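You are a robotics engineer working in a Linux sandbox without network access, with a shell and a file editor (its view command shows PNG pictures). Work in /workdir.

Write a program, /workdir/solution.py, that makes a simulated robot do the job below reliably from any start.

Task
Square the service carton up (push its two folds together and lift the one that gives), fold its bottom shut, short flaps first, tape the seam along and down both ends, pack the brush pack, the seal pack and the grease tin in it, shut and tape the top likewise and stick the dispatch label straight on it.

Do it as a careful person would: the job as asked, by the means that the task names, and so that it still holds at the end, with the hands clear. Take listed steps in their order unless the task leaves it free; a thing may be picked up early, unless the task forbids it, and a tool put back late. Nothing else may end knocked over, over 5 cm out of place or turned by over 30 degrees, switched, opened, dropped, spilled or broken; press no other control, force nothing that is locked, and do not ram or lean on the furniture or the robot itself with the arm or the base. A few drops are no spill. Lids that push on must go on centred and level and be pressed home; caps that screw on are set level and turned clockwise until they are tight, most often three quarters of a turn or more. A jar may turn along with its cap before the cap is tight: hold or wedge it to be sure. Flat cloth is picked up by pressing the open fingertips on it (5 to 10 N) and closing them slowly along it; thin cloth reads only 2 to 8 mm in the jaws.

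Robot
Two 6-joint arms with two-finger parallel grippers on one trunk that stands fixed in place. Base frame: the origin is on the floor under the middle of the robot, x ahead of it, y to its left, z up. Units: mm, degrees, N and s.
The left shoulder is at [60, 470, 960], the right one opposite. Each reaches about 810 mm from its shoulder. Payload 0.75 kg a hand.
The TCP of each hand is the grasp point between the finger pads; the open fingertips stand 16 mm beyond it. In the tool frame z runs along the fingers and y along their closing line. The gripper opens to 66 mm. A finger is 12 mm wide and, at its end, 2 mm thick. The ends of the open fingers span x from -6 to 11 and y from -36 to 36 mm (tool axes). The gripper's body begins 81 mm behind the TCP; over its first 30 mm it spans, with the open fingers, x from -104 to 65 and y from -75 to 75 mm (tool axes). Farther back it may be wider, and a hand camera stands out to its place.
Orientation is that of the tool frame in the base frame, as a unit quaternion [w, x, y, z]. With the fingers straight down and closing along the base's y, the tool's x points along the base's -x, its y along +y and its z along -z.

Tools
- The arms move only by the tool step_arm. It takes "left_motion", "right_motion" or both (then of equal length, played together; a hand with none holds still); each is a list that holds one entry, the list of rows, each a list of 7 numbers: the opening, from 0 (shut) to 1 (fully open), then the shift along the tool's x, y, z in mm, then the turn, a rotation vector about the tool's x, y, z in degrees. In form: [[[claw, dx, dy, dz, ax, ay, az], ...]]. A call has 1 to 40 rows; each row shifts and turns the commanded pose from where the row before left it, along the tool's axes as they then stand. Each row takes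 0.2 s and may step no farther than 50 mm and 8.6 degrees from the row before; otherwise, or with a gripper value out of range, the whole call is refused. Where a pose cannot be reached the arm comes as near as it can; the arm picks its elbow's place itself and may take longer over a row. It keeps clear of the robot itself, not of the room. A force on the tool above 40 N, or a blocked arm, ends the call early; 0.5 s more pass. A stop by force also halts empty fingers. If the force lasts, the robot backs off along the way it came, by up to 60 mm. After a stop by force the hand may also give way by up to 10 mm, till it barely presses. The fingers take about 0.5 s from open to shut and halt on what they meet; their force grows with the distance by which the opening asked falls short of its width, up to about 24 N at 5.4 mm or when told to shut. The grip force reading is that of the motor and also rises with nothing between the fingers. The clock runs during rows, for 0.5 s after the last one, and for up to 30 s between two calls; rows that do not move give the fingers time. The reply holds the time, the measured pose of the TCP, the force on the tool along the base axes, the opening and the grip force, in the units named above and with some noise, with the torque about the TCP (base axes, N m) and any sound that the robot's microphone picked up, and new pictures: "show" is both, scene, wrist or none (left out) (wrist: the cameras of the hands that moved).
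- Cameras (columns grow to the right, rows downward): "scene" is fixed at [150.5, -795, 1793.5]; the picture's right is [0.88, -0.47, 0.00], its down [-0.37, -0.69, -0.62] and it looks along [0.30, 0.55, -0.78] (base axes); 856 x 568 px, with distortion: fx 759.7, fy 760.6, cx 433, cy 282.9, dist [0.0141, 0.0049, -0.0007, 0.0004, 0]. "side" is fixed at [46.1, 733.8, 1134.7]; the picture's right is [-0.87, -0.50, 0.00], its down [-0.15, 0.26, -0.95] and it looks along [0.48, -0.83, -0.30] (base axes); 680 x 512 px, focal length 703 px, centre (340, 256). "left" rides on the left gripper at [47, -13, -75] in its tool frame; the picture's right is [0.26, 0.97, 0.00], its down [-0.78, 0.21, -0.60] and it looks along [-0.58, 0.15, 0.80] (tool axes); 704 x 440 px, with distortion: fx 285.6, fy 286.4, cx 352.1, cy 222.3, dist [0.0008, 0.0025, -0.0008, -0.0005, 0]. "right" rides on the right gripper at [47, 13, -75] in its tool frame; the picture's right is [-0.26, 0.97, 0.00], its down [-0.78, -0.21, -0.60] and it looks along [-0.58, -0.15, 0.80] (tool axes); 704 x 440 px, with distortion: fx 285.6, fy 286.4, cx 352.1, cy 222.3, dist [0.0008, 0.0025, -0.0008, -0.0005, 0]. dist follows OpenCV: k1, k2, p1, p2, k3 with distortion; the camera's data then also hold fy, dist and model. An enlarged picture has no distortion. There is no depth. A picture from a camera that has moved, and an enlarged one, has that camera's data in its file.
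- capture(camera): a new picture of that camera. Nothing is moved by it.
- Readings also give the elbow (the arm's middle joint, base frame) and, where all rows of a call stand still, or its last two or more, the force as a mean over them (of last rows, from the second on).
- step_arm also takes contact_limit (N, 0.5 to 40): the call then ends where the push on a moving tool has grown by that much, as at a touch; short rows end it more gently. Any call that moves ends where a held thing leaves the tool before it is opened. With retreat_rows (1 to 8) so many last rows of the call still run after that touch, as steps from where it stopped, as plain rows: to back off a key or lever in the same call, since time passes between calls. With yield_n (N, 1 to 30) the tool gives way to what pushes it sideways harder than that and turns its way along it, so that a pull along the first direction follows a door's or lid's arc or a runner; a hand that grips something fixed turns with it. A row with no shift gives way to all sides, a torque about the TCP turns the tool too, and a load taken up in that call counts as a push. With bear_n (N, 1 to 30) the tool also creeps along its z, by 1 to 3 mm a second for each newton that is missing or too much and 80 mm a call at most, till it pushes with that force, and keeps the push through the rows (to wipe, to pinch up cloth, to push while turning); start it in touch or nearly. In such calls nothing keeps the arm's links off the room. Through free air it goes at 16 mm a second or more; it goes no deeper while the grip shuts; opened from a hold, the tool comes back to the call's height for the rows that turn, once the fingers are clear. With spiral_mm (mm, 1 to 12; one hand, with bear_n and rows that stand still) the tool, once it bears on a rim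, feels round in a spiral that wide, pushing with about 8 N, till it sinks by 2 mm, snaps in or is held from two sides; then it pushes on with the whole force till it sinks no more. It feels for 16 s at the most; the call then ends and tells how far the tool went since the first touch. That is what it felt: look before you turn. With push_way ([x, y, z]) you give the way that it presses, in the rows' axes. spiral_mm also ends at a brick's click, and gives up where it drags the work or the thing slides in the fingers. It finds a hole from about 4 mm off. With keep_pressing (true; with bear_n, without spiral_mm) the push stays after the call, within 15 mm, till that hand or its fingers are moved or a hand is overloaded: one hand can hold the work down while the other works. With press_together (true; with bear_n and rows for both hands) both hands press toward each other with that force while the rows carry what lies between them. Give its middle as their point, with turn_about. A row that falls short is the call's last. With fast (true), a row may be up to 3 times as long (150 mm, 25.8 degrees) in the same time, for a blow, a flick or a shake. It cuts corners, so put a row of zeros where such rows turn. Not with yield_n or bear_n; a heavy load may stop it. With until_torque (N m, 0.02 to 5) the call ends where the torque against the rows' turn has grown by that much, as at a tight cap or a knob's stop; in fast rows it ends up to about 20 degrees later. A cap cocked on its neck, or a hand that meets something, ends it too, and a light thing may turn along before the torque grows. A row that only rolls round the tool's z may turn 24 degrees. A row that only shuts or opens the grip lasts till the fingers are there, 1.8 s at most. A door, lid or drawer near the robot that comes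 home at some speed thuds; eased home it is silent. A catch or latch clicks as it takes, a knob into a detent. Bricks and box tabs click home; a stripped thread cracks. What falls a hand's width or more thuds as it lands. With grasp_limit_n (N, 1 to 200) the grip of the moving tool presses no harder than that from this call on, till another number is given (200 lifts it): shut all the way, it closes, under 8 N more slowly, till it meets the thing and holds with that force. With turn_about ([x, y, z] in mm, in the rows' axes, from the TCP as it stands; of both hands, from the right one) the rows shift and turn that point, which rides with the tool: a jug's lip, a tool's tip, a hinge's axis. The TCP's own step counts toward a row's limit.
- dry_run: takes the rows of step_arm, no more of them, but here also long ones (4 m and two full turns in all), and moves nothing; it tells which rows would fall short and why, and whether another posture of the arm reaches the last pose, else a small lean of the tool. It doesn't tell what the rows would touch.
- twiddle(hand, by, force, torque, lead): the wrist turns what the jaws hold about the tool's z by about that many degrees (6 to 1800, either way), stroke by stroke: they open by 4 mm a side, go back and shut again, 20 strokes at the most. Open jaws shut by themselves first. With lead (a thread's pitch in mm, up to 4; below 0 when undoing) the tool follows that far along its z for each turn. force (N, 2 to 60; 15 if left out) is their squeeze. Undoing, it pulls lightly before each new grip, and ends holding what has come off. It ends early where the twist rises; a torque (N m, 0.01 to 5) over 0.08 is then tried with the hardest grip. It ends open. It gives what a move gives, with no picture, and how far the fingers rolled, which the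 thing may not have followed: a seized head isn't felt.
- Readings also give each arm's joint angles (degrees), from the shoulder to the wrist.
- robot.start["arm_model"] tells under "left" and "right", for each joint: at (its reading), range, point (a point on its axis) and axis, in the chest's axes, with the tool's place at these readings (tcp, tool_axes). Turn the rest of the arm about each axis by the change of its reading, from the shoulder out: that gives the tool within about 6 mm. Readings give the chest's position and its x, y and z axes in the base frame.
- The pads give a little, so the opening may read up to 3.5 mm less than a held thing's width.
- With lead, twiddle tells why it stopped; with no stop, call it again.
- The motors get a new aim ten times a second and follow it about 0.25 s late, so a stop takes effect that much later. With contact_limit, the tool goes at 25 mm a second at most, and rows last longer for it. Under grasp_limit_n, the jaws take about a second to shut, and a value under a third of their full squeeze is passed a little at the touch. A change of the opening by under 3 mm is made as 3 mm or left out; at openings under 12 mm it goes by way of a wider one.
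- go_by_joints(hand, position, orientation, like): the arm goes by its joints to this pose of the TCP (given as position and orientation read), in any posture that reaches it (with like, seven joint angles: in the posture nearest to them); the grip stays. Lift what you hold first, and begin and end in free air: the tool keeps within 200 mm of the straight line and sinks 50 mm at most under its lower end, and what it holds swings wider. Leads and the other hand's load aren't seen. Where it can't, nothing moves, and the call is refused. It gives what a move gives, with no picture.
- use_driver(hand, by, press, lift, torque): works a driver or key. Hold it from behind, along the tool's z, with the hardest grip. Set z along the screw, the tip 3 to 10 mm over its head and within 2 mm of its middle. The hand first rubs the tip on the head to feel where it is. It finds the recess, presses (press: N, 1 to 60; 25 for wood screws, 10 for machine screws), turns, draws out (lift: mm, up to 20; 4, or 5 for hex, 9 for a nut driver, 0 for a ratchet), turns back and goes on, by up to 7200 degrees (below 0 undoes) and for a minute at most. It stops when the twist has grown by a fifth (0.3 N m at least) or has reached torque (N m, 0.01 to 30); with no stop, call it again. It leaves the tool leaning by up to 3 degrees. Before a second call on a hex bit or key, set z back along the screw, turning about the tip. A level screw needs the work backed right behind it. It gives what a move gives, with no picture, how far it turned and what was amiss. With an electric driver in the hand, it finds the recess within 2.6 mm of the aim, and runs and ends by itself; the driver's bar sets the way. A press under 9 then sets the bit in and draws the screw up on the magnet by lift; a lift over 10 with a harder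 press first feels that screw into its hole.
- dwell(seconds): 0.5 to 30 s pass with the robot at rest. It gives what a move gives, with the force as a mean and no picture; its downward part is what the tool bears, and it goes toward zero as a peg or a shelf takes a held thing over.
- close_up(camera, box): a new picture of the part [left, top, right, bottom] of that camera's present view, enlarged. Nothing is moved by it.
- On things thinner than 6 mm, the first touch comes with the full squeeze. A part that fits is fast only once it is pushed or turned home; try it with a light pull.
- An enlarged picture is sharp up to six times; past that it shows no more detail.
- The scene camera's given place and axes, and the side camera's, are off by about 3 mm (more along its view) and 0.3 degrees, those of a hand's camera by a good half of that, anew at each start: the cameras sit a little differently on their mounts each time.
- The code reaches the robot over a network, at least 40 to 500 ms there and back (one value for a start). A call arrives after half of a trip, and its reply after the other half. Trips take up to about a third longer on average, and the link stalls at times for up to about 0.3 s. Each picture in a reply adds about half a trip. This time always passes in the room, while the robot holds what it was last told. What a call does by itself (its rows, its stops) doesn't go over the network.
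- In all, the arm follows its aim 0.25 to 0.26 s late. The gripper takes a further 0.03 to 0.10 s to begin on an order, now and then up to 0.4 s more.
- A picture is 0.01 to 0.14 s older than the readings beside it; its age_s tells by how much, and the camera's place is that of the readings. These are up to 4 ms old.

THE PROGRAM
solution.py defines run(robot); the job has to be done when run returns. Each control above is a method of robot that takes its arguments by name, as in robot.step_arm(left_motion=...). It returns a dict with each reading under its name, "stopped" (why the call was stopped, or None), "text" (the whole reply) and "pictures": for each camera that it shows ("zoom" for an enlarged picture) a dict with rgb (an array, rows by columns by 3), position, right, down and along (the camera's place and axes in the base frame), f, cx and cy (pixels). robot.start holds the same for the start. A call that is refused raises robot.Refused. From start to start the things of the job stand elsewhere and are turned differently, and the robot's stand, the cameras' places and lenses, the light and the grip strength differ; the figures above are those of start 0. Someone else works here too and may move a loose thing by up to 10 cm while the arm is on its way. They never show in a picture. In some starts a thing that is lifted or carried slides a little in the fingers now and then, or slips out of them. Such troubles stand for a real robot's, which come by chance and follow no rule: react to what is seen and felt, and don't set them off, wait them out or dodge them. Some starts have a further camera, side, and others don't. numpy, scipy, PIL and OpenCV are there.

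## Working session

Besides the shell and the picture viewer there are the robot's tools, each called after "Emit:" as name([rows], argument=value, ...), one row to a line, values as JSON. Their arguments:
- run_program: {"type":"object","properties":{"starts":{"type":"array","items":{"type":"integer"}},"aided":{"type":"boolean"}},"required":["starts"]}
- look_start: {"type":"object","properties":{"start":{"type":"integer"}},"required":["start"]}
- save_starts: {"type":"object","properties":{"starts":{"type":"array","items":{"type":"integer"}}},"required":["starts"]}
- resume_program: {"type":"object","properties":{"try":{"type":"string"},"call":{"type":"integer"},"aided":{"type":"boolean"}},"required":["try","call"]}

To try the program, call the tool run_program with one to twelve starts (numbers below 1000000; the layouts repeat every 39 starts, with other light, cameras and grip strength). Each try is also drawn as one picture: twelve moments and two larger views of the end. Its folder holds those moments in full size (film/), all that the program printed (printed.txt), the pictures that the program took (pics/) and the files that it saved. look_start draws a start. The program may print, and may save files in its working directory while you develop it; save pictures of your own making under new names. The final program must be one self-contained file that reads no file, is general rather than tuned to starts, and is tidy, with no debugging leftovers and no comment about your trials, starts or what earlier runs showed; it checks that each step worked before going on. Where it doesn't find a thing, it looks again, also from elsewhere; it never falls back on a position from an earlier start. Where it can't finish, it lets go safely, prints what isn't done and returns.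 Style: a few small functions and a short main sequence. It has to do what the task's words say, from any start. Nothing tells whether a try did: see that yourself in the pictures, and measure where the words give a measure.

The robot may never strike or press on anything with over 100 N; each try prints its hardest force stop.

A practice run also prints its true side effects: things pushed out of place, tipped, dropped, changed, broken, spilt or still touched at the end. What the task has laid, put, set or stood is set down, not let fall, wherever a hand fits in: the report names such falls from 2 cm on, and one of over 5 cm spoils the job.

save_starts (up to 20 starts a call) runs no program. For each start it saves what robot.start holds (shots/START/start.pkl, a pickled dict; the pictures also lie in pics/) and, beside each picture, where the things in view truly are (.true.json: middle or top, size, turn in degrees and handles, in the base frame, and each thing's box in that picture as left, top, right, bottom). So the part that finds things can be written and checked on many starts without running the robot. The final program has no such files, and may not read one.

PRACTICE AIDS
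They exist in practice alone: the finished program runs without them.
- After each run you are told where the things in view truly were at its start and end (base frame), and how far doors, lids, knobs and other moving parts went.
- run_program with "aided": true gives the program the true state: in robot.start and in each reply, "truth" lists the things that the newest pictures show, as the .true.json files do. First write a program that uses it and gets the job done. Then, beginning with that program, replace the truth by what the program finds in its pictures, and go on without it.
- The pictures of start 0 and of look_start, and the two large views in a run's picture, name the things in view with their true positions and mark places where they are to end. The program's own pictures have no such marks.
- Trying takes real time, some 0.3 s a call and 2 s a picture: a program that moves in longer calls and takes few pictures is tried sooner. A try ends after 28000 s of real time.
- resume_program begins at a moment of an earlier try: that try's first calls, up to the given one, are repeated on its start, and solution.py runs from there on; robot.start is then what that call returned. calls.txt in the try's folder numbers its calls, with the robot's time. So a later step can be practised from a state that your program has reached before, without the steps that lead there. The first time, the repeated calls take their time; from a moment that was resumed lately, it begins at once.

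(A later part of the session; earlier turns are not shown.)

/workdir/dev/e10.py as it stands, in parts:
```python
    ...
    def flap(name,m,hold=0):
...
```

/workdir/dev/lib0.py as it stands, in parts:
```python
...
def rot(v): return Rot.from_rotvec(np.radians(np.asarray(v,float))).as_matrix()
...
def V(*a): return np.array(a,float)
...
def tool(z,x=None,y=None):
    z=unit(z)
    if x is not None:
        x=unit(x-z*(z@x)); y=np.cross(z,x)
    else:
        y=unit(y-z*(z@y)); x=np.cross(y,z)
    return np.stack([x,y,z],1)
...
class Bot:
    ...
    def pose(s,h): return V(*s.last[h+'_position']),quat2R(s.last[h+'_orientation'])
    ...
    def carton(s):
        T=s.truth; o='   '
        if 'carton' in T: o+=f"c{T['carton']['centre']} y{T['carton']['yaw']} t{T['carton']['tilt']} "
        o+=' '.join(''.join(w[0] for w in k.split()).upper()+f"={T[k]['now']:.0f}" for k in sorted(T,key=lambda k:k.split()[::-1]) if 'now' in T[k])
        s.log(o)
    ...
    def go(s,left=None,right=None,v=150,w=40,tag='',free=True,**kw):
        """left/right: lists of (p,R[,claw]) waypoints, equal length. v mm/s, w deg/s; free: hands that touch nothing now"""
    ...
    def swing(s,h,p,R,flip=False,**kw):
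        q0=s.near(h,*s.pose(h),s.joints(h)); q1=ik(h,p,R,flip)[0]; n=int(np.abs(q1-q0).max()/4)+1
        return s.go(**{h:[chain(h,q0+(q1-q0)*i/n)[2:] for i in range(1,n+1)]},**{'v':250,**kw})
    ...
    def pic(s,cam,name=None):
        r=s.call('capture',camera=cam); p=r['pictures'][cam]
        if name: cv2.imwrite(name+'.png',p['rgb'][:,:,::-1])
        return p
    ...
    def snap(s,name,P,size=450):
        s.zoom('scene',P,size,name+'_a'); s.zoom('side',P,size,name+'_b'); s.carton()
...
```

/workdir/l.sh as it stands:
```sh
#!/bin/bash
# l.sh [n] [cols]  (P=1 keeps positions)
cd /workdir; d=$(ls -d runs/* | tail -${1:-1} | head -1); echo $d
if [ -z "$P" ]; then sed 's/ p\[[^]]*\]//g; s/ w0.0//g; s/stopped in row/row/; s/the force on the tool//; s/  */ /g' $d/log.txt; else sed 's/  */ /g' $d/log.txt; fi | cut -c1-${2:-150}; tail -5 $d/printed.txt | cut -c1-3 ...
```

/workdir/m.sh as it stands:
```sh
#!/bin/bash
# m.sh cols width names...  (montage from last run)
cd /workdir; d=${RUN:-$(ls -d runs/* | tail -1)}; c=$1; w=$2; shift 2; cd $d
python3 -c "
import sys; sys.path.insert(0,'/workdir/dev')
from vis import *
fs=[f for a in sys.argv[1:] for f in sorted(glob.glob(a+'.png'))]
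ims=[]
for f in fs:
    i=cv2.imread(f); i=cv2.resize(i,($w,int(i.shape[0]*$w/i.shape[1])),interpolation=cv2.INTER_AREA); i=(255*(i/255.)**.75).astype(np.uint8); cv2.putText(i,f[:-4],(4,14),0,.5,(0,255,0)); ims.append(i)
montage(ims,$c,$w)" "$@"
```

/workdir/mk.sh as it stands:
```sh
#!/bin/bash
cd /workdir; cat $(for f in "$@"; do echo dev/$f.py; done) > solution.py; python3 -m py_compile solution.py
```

View /tmp/m.png

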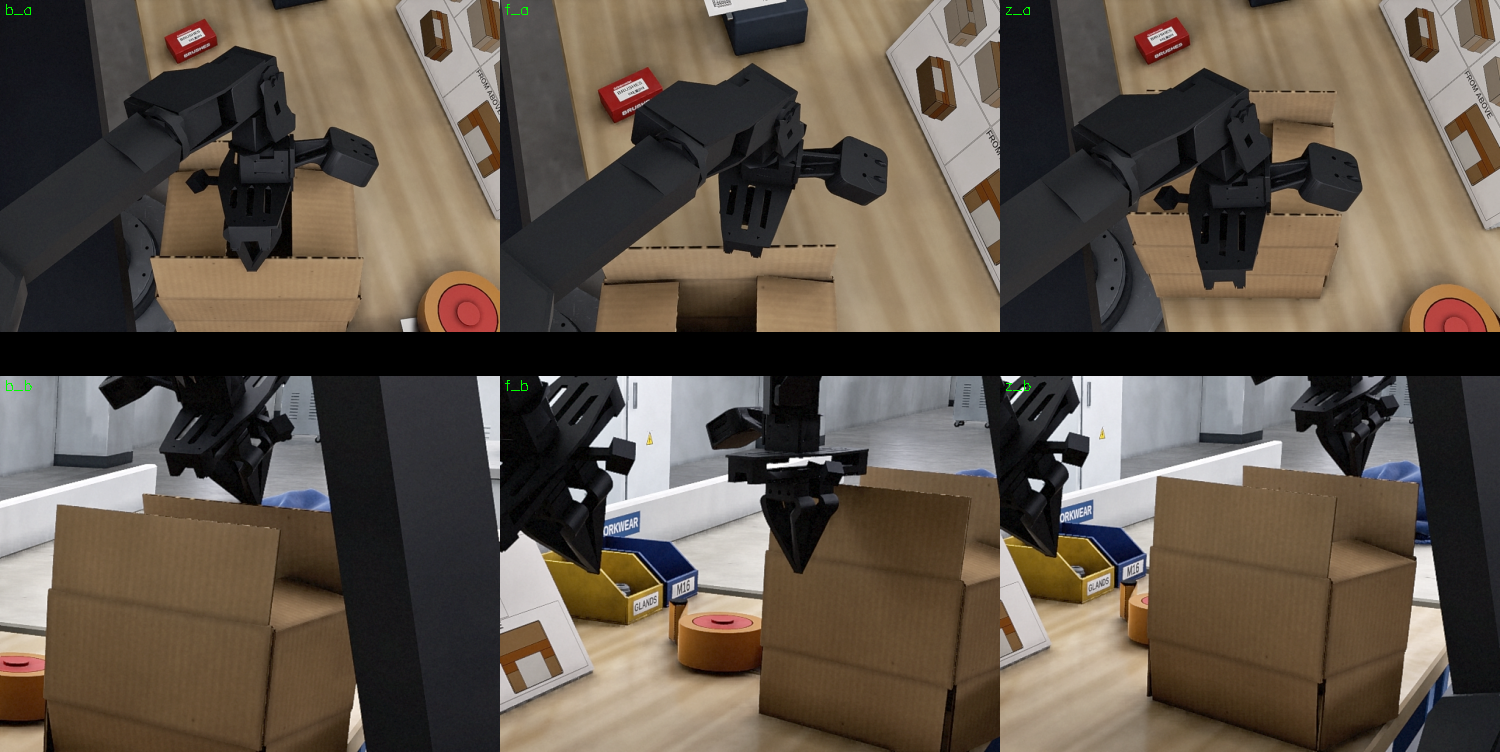

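```bash
cd /workdir
cat > dev/e11.py <<'E'
def tip(p,R,y=0): return (p-R@V(2,y,16),R)
def aim(az,tilt): return rot(Z*az)@V(np.sin(np.radians(tilt)),0,-np.cos(np.radians(tilt)))
def box(b):
    b.pic('scene'); T=b.seen; F=V(*T['carton']['centre']); u=rot(Z*T['carton']['yaw'])@X; l=np.cross(u,Z); return F-76.7*l+50.5*Z,u,l
def run(robot):
    b=Bot(robot); b.claw['right']=0; C,u,l=box(b)
    R=tool(-Z,x=l); b.go(right=(b.pose('right')[0]*V(1,1,0)+1100*Z,b.pose('right')[1],1))
    P=lambda z:tip(C-30*l+z*Z,R)
    b.swing('right',*P(130)); b.go(right=P(25),v=80)
    for z in(0,-6,-12,-18): b.go(right=P(z),v=25,free=z==0,tag=f'wedge{z}'); b.carton()
    b.snap('w',C,300)
    w=14; z=aim(np.degrees(np.arctan2(-l[1],-l[0]))+28,58); RL=tool(z,y=Z)
    if RL[0,0]>0: RL=tool(z,y=-Z)
    sg=np.sign(RL[2,1]); H=C+75*l+25*u; k=np.cross(Z,-l)
    L=lambda ps,dz=0,back=0,r=59:(H+rot(k*ps)@(r*Z+4*l)+dz*Z+back*l-RL@V(2,-sg*w/2,16),RL,w/66)
    b.swing('left',L(0,90,50)[0],RL); b.go(left=[L(0,14,25),L(0,14)],v=60); b.go(left=L(0,-3),v=25); b.carton()
    for a0,a1 in((0,20),(20,40)): b.go(left=[L(p,-4) for p in np.linspace(a0,a1,4)],v=25,free=False,tag=f'L{a1}'); b.carton()
    b.snap('x',C,300)
    b.go(right=(*P(-10),.7),free=False); b.go(right=P(140),v=100,free=False); b.carton()
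    b.go(left=[L(p,-4) for p in np.linspace(40,90,6)],v=30,free=False,tag='L90'); b.carton(); b.snap('y',C,300)
E
./mk.sh lib0 e11
```

```text
(no output)
```

Emit:
resume_program(try="034_start1", call=140, aided=true)

```text
start 1: the program ran to its end; ended at 693 s after 25 calls; force stops 0; side effects: none; picture: runs/036_start1/film.png
truly, at the start (base frame, mm): service carton middle [435.0, -66.0, 742.0], turned -100.0 degrees; brush pack middle [335.0, 120.0, 755.0], turned 16.0 degrees; service carton inside top [391.0, -59.0, 818.0], turned -100.0 degrees; seal pack middle [433.0, 399.0, 753.0], turned -142.0 degrees; grease tin middle [553.0, 334.0, 757.0], turned 23.0 degrees; dispatch label middle [525.0, 218.0, 815.0], turned -91.0 degrees; label feeder middle [551.0, 217.0, 777.0], turned -91.0 degrees; service carton front bottom flap middle [348.0, -51.0, 742.0], turned to 0.0 degrees (shut 90.0, open 0.0); service carton back bottom flap middle [322.0, -199.0, 751.0], turned to 0.0 degrees (shut 90.0, open 0.0); service carton left bottom flap middle [358.0, -17.0, 748.0], turned to 0.0 degrees (shut 90.0, open 0.0); service carton back wall middle [410.0, -214.0, 751.0], turned to 178.0 degrees (shut 90.0, open 0.0); service carton left wall middle [441.0, -32.0, 748.0], turned to 2.0 degrees (shut 90.0, open 0.0); service carton right bottom flap middle [320.0, -234.0, 744.0], turned to -0.0 degrees (shut 90.0, open 0.0); service carton right wall middle [404.0, -249.0, 744.0], turned to 2.0 degrees (shut 90.0, open 0.0); service carton front top flap middle [523.0, -81.0, 742.0], turned to 0.0 degrees (shut 90.0, open 0.0); service carton left top flap middle [525.0, -46.0, 748.0], turned to 0.0 degrees (shut 90.0,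 open 0.0)
truly, at the end (base frame, mm): service carton middle [388.0, -218.0, 866.0], turned 168.0 degrees; brush pack middle [335.0, 120.0, 755.0], turned 16.0 degrees; service carton inside top [372.0, -293.0, 911.0], turned 168.0 degrees; seal pack middle [433.0, 399.0, 753.0], turned -142.0 degrees; grease tin middle [553.0, 334.0, 757.0], turned 23.0 degrees; dispatch label middle [525.0, 218.0, 815.0], turned -91.0 degrees; service carton front bottom flap middle [387.0, -222.0, 955.0], turned to 6.9 degrees (shut 90.0, open 0.0); service carton right bottom flap middle [296.0, -278.0, 920.0], turned to 80.2 degrees (shut 90.0, open 0.0); service carton left bottom flap middle [441.0, -306.0, 913.0], turned to 90.3 degrees (shut 90.0, open 0.0); service carton front top flap middle [388.0, -217.0, 778.0], turned to -1.1 degrees (shut 90.0, open 0.0); service carton right wall middle [260.0, -269.0, 866.0], turned to 87.4 degrees (shut 90.0, open 0.0); service carton back bottom flap middle [350.0, -369.0, 955.0], turned to -2.8 degrees (shut 90.0, open 0.0); service carton left wall middle [478.0, -316.0, 866.0], turned to 87.4 degrees (shut 90.0, open 0.0); service carton back wall middle [350.0, -367.0, 866.0], turned to 92.6 degrees (shut 90.0, open 0.0); service carton right top flap middle [260.0, -269.0, 782.0], turned to 0.0 degrees (shut 90.0, open 0.0); service carton left top flap middle [478.0, -316.0, 782.0], turned to -0.0 degrees (shut 90.0, open 0.0)
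truly, parts that move: service carton front bottom flap turns from 90 (shut) to 0 (open) degrees: 0 at the start, -1.3 to 11 on the way, 6.9 at the end; service carton back bottom flap turns from 90 (shut) to 0 (open) degrees: 0 at the start, -3.1 to 0 on the way, -2.8 at the end; service carton left bottom flap turns from 90 (shut) to 0 (open) degrees: 0 at the start, 0 to 105.3 on the way, 90.3 at the end; service carton back wall turns from 90 (shut) to 0 (open) degrees: 178 at the start, 92.6 to 178 on the way, 92.6 at the end; service carton left wall turns from 90 (shut) to 0 (open) degrees: 2 at the start, 2 to 87.4 on the way, 87.4 at the end; service carton right bottom flap turns from 90 (shut) to 0 (open) degrees: -0 at the start, -0 to 83.6 on the way, 80.2 at the end; service carton right wall turns from 90 (shut) to 0 (open) degrees: 2 at the start, 2 to 87.4 on the way, 87.4 at the end; service carton front top flap turns from 90 (shut) to 0 (open) degrees: 0 at the start, -1.6 to 1.1 on the way, -1.1 at the end
```

```bash
cd /workdir; ./l.sh 1 150 ; ./m.sh 3 500 '?_a' '?_b'; tail -3 runs/036_start1/calls.txt
```

```text
runs/036_start1
#2 t656 R e[ 2.4 1.3 -3.7] r1.0 F[-6.5 -4.3 -4.9] w66.1
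#4 t666 R e[ 1.3 -1.9 -2.2] r0.5 F[1. 1.4 3.1] w66.1
#5 t668 R e[1. 3.8 2.7] r0.8 F[ 1.2 -0.2 3.2] w66.1
#6 wedge0 t670 R e[ 0.7 -1.1 0.5] r0.6 F[0.7 0.8 3.5] w66.1
 c[436.0, -145.0, 866.0] y156.0 t90 BBF=-3 FBF=-1 LBF=89 RBF=80 BTF=1 FTF=1 LTF=-0 BW=93 LW=87 RW=87
#7 wedge-6 t671 R e[ 1.3 -1. -0.2] r0.5 F[1.3 1.4 3.8] w65.9
 c[436.0, -145.0, 866.0] y156.0 t90 BBF=-3 FBF=-1 LBF=94 RBF=80 BTF=1 FTF=1 LTF=-0 BW=93 LW=87 RW=87
#8 wedge-12 t672 R e[ 1. -1.4 0.4] r0.7 F[1.1 1.3 4.5] w66.1
 c[436.0, -145.0, 866.0] y156.0 t90 BBF=-3 FBF=-1 LBF=99 RBF=80 BTF=1 FTF=1 LTF=-0 BW=93 LW=87 RW=87
#9 wedge-18 t673 R e[ 1.8 -2.5 0.3] r0.5 F[-1.5 -1.1 2.5] w65.9
 c[436.0, -145.0, 866.0] y156.0 t90 BBF=-3 FBF=-1 LBF=104 RBF=83 BTF=1 FTF=1 LTF=-0 BW=93 LW=87 RW=87
 c[436.0, -145.0, 866.0] y156.0 t90 BBF=-3 FBF=-1 LBF=104 RBF=83 BTF=1 FTF=1 LTF=-0 BW=93 LW=87 RW=87
#14 t678 L e[-1. -1. -3.] r0.5 F[-8.9 9.7 -3. ]
#15 t681 L e[ 2.5 1. -2.3] r0.5 F[-8.5 11.5 -0.6] w14.0
#16 t682 L e[ 0.6 -0.6 5.4] r0.6 F[ 2.6 -1.3 5.5] w14.6
 c[435.0, -146.0, 866.0] y156.0 t90 BBF=-3 FBF=3 LBF=104 RBF=84 BTF=2 FTF=1 LTF=-0 BW=93 LW=87 RW=87
#17 L20 t684 L e[4.5 1.8 7.6] r1.0 F[-7.2 12.1 2. ] w14.8
 c[421.0, -152.0, 866.0] y161.0 t90 BBF=-3 FBF=7 LBF=105 RBF=80 BTF=3 FTF=0 LTF=-0 RTF=0 BW=93 LW=87 RW=87
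#18 L40 t686 L e[ 6.3 2.2 15. ] r1.5 F[-7. 13.7 4.9] w15.3
 c[411.0, -162.0, 866.0] y164.0 t90 BBF=-3 FBF=11 LBF=105 RBF=80 BTF=5 FTF=-1 LTF=-0 RTF=0 BW=93 LW=87 RW=87
 c[411.0, -162.0, 866.0] y164.0 t90 BBF=-3 FBF=11 LBF=105 RBF=80 BTF=6 FTF=-1 LTF=-0 RTF=0 BW=93 LW=87 RW=87
#21 t688 R e[ 2.2 -3.2 -0.2] r0.5 F[ 0.4 -1. -5.1] w45.9
#22 t690 R e[ 1.3 -3.3 -2. ] r0.4 F[-4.5 -2.4 -3.3] w45.9
 c[406.0, -166.0, 866.0] y165.0 t90 BBF=-3 FBF=9 LBF=102 RBF=80 BTF=4 FTF=-2 LTF=-0 RTF=0 BW=93 LW=87 RW=87
#23 L90 t693 L e[-2.4 -1.7 -0. ] r0.2 F[ 2.6 -2.6 3.1] w14.0
 c[388.0, -218.0, 866.0] y168.0 t90 BBF=-3 FBF=7 LBF=90 RBF=80 BTF=2 FTF=-1 LTF=-0 RTF=0 BW=93 LW=87 RW=87
 c[388.0, -218.0, 866.0] y168.0 t90 BBF=-3 FBF=7 LBF=90 RBF=80 BTF=2 FTF=-1 LTF=-0 RTF=0 BW=93 LW=87 RW=87
163 692.8 s step_arm
164 692.9 s close_up
165 693.1 s close_up
```

View /tmp/m.png

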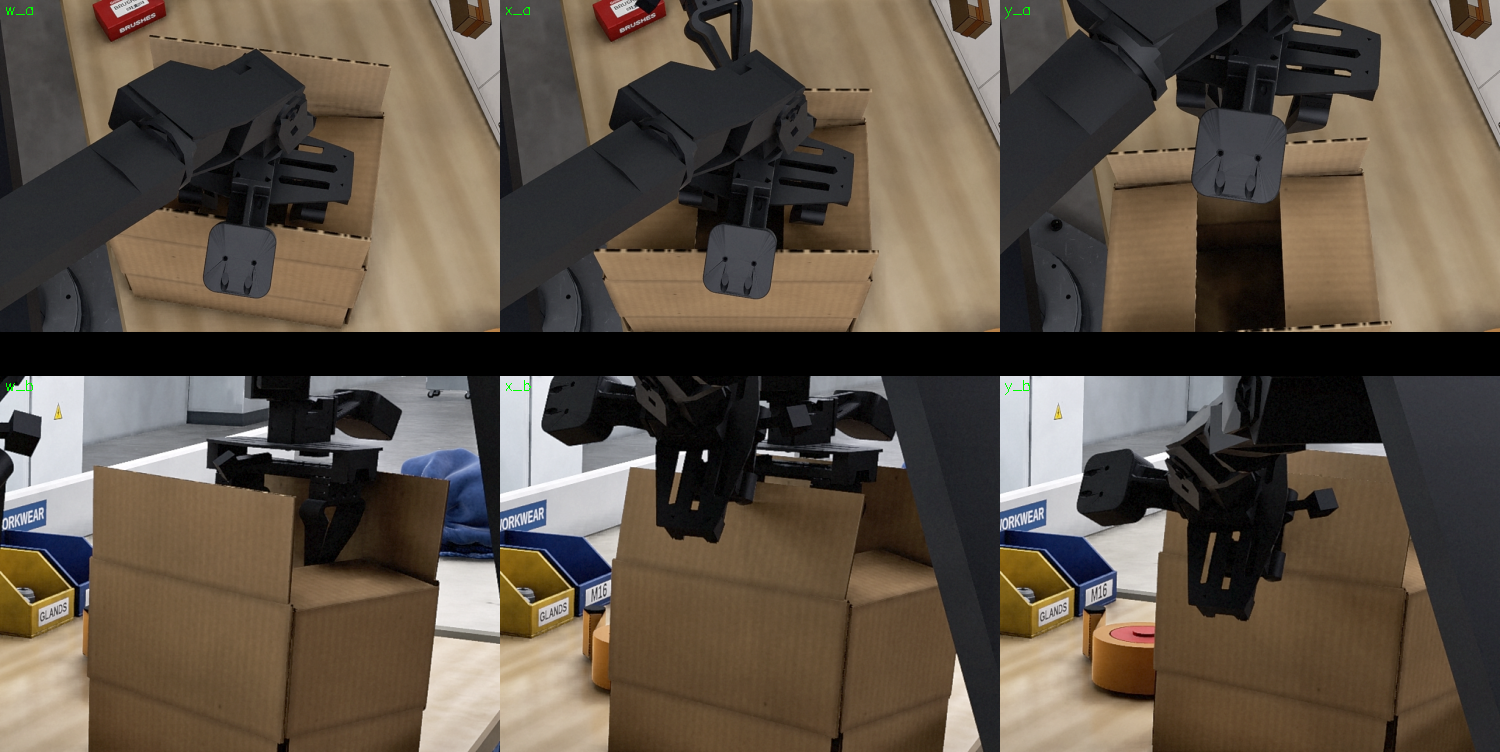

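```bash
cd /workdir; ls; ls dev; ls runs | tail -8
```

```text
__pycache__
dev
l.sh
ls_true.py
m.sh
mk.sh
pics
runs
shots
solution.py
start0
camerr.py
e1.py
e10.py
e11.py
e2.py
e3.py
e4.py
e5.py
e6.py
e7.py
e8.py
e9.py
g0.py
g1.py
g2.py
id.py
lay.py
lib0.py
maps.py
mock.py
t_ik.py
vis.py
029_start1
030_start1
031_start1
032_start1
033_start1
034_start1
035_start1
036_start1
```

```bash
cd /workdir; cat dev/lib0.py; cat dev/e11.py; cat l.sh m.sh mk.sh
```

```text
import numpy as np, cv2, pickle
from scipy.spatial.transform import Rotation as Rot
np.set_printoptions(precision=1, suppress=True, linewidth=200)
def quat2R(q): return Rot.from_quat([q[1],q[2],q[3],q[0]]).as_matrix()
def R2quat(R):
    q=Rot.from_matrix(R).as_quat(); return [float(q[3]),*map(float,q[:3])]
def rv(R): return np.degrees(Rot.from_matrix(R).as_rotvec())
def rot(v): return Rot.from_rotvec(np.radians(np.asarray(v,float))).as_matrix()
def unit(v): v=np.asarray(v,float); return v/np.linalg.norm(v)
def V(*a): return np.array(a,float)
X,Y,Z=np.eye(3)
DOWN=np.diag([-1.,1,-1])
def tool(z,x=None,y=None):
    z=unit(z)
    if x is not None:
        x=unit(x-z*(z@x)); y=np.cross(z,x)
    else:
        y=unit(y-z*(z@y)); x=np.cross(y,z)
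    return np.stack([x,y,z],1)
SH={'left':V(60,470,960),'right':V(60,-470,960)}
def ik(side,p,R,flip=False):
    """joint angles (6) and margin; flip = wrist pitch negative"""
    w=p-200*R[:,2]-SH[side]; a=np.degrees(np.arctan2(w[1],w[0])); r=np.hypot(w[0],w[1]); d=np.linalg.norm(w)
    c=(d*d-305.9**2-300**2)/(2*305.9*300); e=np.degrees(np.arccos(np.clip(c,-1,1)))
    up=np.degrees(np.arctan2(r,w[2])-np.arctan2(300*np.sin(np.radians(e)),305.9+300*np.cos(np.radians(e))))
    q2=up-11.31; q4=e+11.31
    F=rot([0,0,a])@rot([0,q2+q4-90,0]); M=F.T@R@np.array([[0,0,1],[0,1,0],[-1,0,0]]).T@np.eye(3)
    M=F.T@np.stack([R[:,2],R[:,1],-R[:,0]],1)
    q5,q6,q7=Rot.from_matrix(M).as_euler('XYX',degrees=True)
    if flip: q5,q6,q7=(q5+360)%360-180,-q6,(q7+360)%360-180
    s=1 if side=='right' else -1
    return V(s*a,q2,q4,s*q5,q6,s*q7),d
LAG=V(.25,.85,.5,.25,.3,.25); LO=V(-175,-104,2,-175,-105,-175); HI=V(175,70,178,175,126,175)
class Bot:
    def __init__(s,robot):
        s.r=robot; s.last=robot.start; s.f=open('log.txt','a'); s.n=0
        s.cmd={h:s.pose(h) for h in SH}; s.claw={h:float(np.clip(s.last[h+'_width']/66,0,1)) for h in SH}
        s.des={}; s.q={}; s.bad={}; s.lag={h:np.zeros(6) for h in SH}
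        for h in SH: s.anchor(h)
        s.cams={}; s.seen={}; s.truth={}; s.note(robot.start)
    def note(s,r):
        s.truth={t['name'].replace('service carton ','').replace('service ',''):t for t in r.get('truth',[])}; s.seen.update(s.truth)
    def log(s,*a): print(*a,file=s.f,flush=True)
    def pose(s,h): return V(*s.last[h+'_position']),quat2R(s.last[h+'_orientation'])
    def call(s,name,**kw):
        r=getattr(s.r,name)(**kw); s.n+=1; s.note(r)
        if 'left_position' in r: s.last=r
        return r
    def show(s,tag='',hands=SH):
        o=f"#{s.n} {tag} t{s.last['time_s']:.0f}"
        for h in hands:
            p,R=s.pose(h); o+=f" {h[0].upper()} p{p} e{p-s.des[h][0]} r{np.linalg.norm(rv(R@s.des[h][1].T)):.1f} F{V(*s.last[h+'_wrist_force'])} w{s.last[h+'_width']}"
        if s.last['stopped']: o+=' STOP '+str(s.last['stopped'])[:110]
        s.log(o)
    def carton(s):
        T=s.truth; o='   '
        if 'carton' in T: o+=f"c{T['carton']['centre']} y{T['carton']['yaw']} t{T['carton']['tilt']} "
        o+=' '.join(''.join(w[0] for w in k.split()).upper()+f"={T[k]['now']:.0f}" for k in sorted(T,key=lambda k:k.split()[::-1]) if 'now' in T[k])
        s.log(o)
    def thing(s,n):
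        t=s.truth.get(n); s.log('   ',n,t and (t['centre'],t['yaw'],t['tilt'],t['foot_top_z'],t.get('handles')))
    def joints(s,h): return np.delete(s.last[h+'_joint angles'],2)
    def near(s,h,p,R,q0):
        c=[ik(h,p,R,f)[0] for f in(0,1)]
        return min(c,key=lambda q:np.abs(q-q0)[3:].sum())
    def anchor(s,h):
        s.des[h]=s.pose(h); s.q[h]=s.near(h,*s.des[h],s.joints(h)); s.cmd[h]=chain(h,s.q[h]+s.lag[h])[2:]
    def go(s,left=None,right=None,v=150,w=40,tag='',free=True,**kw):
        """left/right: lists of (p,R[,claw]) waypoints, equal length. v mm/s, w deg/s; free: hands that touch nothing now"""
        paths={h:(P if isinstance(P,list) else [P]) for h,P in(('left',left),('right',right)) if P is not None}
        for h in paths:
            if free is True or free==h: s.anchor(h)
        rows={h:[] for h in paths}; st={h:[] for h in paths}
        for k in range(len(next(iter(paths.values())))):
            n=1
            for h,P in paths.items():
                p,R=P[k][:2]; n=max(n,np.linalg.norm(p-s.des[h][0])/min(v*.2,28),np.linalg.norm(rv(s.des[h][1].T@R))/min(w*.2,6))
            n=int(np.ceil(n-1e-6))
            for h,P in paths.items():
                p,R=P[k][:2]; p0,R0=s.des[h]; t=rv(R0.T@R)
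                if len(P[k])>2: s.claw[h]=P[k][2]
                for i in range(1,n+1):
                    s.des[h]=(p0+(p-p0)*i/n,R0@rot(t*i/n)); q=s.near(h,*s.des[h],s.q[h])
                    if ik(h,*s.des[h])[1]>604 or np.any(q<LO) or np.any(q>HI) or np.abs(q-s.q[h]).max()>25: s.bad[h]=q
                    s.lag[h]=np.clip(s.lag[h]+(q-s.q[h])*LAG/.12,-LAG,LAG); s.q[h]=q
                    pc,Rc=chain(h,q+s.lag[h])[2:]; a=s.cmd[h][1].T@(pc-s.cmd[h][0]); a*=min(1,49.5/max(1e-6,np.linalg.norm(a))); r=rv(s.cmd[h][1].T@Rc); r*=min(1,8.5/max(1e-6,np.linalg.norm(r)))
                    rows[h].append([float(s.claw[h]),*map(float,a),*map(float,r)]); s.cmd[h]=(s.cmd[h][0]+s.cmd[h][1]@a,s.cmd[h][1]@rot(r))
        for h in list(s.bad): s.log('   !! limit',h,s.bad.pop(h))
        N=len(next(iter(rows.values()))); show=kw.pop('show',None)
        for i in range(0,N,40):
            k2=dict(kw)
            if show and i+40>=N: k2['show']=show
            r=s.call('step_arm',**{h+'_motion':[rows[h][i:i+40]] for h in paths},**k2)
            if not r['stopped'] and 'out of reach' in r['text']: r['stopped']=[l for l in r['text'].split('\n') if 'out of reach' in l][0]
            if r['stopped']: break
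        s.show(tag,paths)
        if r['stopped'] or 'bear_n' in kw or 'yield_n' in kw:
            for h in paths: s.lag[h]=s.lag[h]*0; s.anchor(h)
        ex=[l for l in r['text'].split('\n') if not l.startswith(('left_','right_','time_s','chest','left joints','right joints','stops so far'))]
        if ex and not r['stopped']: s.log('    >>',' | '.join(ex)[:400])
        return r
    def grip(s,h,c,n=4,**kw):
        return s.go(**{h:[(*s.des[h],c)]*n},tag='grip',free=False,**kw)
    def swing(s,h,p,R,flip=False,**kw):
        q0=s.near(h,*s.pose(h),s.joints(h)); q1=ik(h,p,R,flip)[0]; n=int(np.abs(q1-q0).max()/4)+1
        return s.go(**{h:[chain(h,q0+(q1-q0)*i/n)[2:] for i in range(1,n+1)]},**{'v':250,**kw})
    def jump(s,h,p,R,like=None):
        kw={'like':[float(x) for x in like]} if like is not None else {}
        r=s.call('go_by_joints',hand=h,position=[float(x) for x in p],orientation=R2quat(R),**kw); s.des[h]=(V(*p),R); s.show('jump',[h]); s.lag[h]*=0; s.anchor(h); return r #,[h]); return r
    def pic(s,cam,name=None):
        r=s.call('capture',camera=cam); p=r['pictures'][cam]
        if name: cv2.imwrite(name+'.png',p['rgb'][:,:,::-1])
        return p
    def cam(s,cam):
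        if cam not in s.cams: s.cams[cam]=s.r.start.get('pictures',{}).get(cam) or s.pic(cam)
        return s.cams[cam]
    def zoom(s,cam,P,size,name):
        c=s.cam(cam); d=P-c['position']; z=d@c['along']; u=c['cx']+c['f']*(d@c['right'])/z; v=c['cy']+c['f']*(d@c['down'])/z; h=size*c['f']/z/2
        H,W=(568,856) if cam=='scene' else (512,680)
        box=[max(0,u-h*W/H),max(0,v-h),min(W,u+h*W/H),min(H,v+h)]
        r=s.call('close_up',camera=cam,box=[int(b) for b in box]); p=r['pictures']['zoom']; cv2.imwrite(name+'.png',p['rgb'][:,:,::-1]); return p
    def snap(s,name,P,size=450):
        s.zoom('scene',P,size,name+'_a'); s.zoom('side',P,size,name+'_b'); s.carton()
def chain(side,q):
    """joint axes, points, TCP pose"""
    s=1 if side=='right' else -1; p=SH[side].copy(); R=np.eye(3); A=[];P=[]
    for a,t,l in zip([Z*s,Y,Y,X*s,Y,X*s],q-V(0,0,90,0,0,0),[0*X,V(60,0,300),V(300,0,0),0*X,V(200,0,0),0*X]):
        A.append(R@a); P.append(p); R=R@rot(a*t); p=p+R@l
    return np.array(A),np.array(P),p,np.stack([-R[:,2],R[:,1],R[:,0]],1)
def jac(side,q):
    A,P,p,R=chain(side,q); return np.hstack([np.cross(A,p-P)/1000,A])
def tip(p,R,y=0): return (p-R@V(2,y,16),R)
def aim(az,tilt): return rot(Z*az)@V(np.sin(np.radians(tilt)),0,-np.cos(np.radians(tilt)))
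def box(b):
    b.pic('scene'); T=b.seen; F=V(*T['carton']['centre']); u=rot(Z*T['carton']['yaw'])@X; l=np.cross(u,Z); return F-76.7*l+50.5*Z,u,l
def run(robot):
    b=Bot(robot); b.claw['right']=0; C,u,l=box(b)
    R=tool(-Z,x=l); b.go(right=(b.pose('right')[0]*V(1,1,0)+1100*Z,b.pose('right')[1],1))
    P=lambda z:tip(C-30*l+z*Z,R)
    b.swing('right',*P(130)); b.go(right=P(25),v=80)
    for z in(0,-6,-12,-18): b.go(right=P(z),v=25,free=z==0,tag=f'wedge{z}'); b.carton()
    b.snap('w',C,300)
    w=14; z=aim(np.degrees(np.arctan2(-l[1],-l[0]))+28,58); RL=tool(z,y=Z)
    if RL[0,0]>0: RL=tool(z,y=-Z)
    sg=np.sign(RL[2,1]); H=C+75*l+25*u; k=np.cross(Z,-l)
    L=lambda ps,dz=0,back=0,r=59:(H+rot(k*ps)@(r*Z+4*l)+dz*Z+back*l-RL@V(2,-sg*w/2,16),RL,w/66)
    b.swing('left',L(0,90,50)[0],RL); b.go(left=[L(0,14,25),L(0,14)],v=60); b.go(left=L(0,-3),v=25); b.carton()
    for a0,a1 in((0,20),(20,40)): b.go(left=[L(p,-4) for p in np.linspace(a0,a1,4)],v=25,free=False,tag=f'L{a1}'); b.carton()
    b.snap('x',C,300)
    b.go(right=(*P(-10),.7),free=False); b.go(right=P(140),v=100,free=False); b.carton()
    b.go(left=[L(p,-4) for p in np.linspace(40,90,6)],v=30,free=False,tag='L90'); b.carton(); b.snap('y',C,300)
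#!/bin/bash
# l.sh [n] [cols]  (P=1 keeps positions)
cd /workdir; d=$(ls -d runs/* | tail -${1:-1} | head -1); echo $d
if [ -z "$P" ]; then sed 's/ p\[[^]]*\]//g; s/ w0.0//g; s/stopped in row/row/; s/the force on the tool//; s/  */ /g' $d/log.txt; else sed 's/  */ /g' $d/log.txt; fi | cut -c1-${2:-150}; tail -5 $d/printed.txt | cut -c1-300
#!/bin/bash
# m.sh cols width names...  (montage from last run)
cd /workdir; d=${RUN:-$(ls -d runs/* | tail -1)}; c=$1; w=$2; shift 2; cd $d
python3 -c "
import sys; sys.path.insert(0,'/workdir/dev')
from vis import *
fs=[f for a in sys.argv[1:] for f in sorted(glob.glob(a+'.png'))]
ims=[]
for f in fs:
    i=cv2.imread(f); i=cv2.resize(i,($w,int(i.shape[0]*$w/i.shape[1])),interpolation=cv2.INTER_AREA); i=(255*(i/255.)**.75).astype(np.uint8); cv2.putText(i,f[:-4],(4,14),0,.5,(0,255,0)); ims.append(i)
montage(ims,$c,$w)" "$@"
#!/bin/bash
cd /workdir; cat $(for f in "$@"; do echo dev/$f.py; done) > solution.py; python3 -m py_compile solution.py
```

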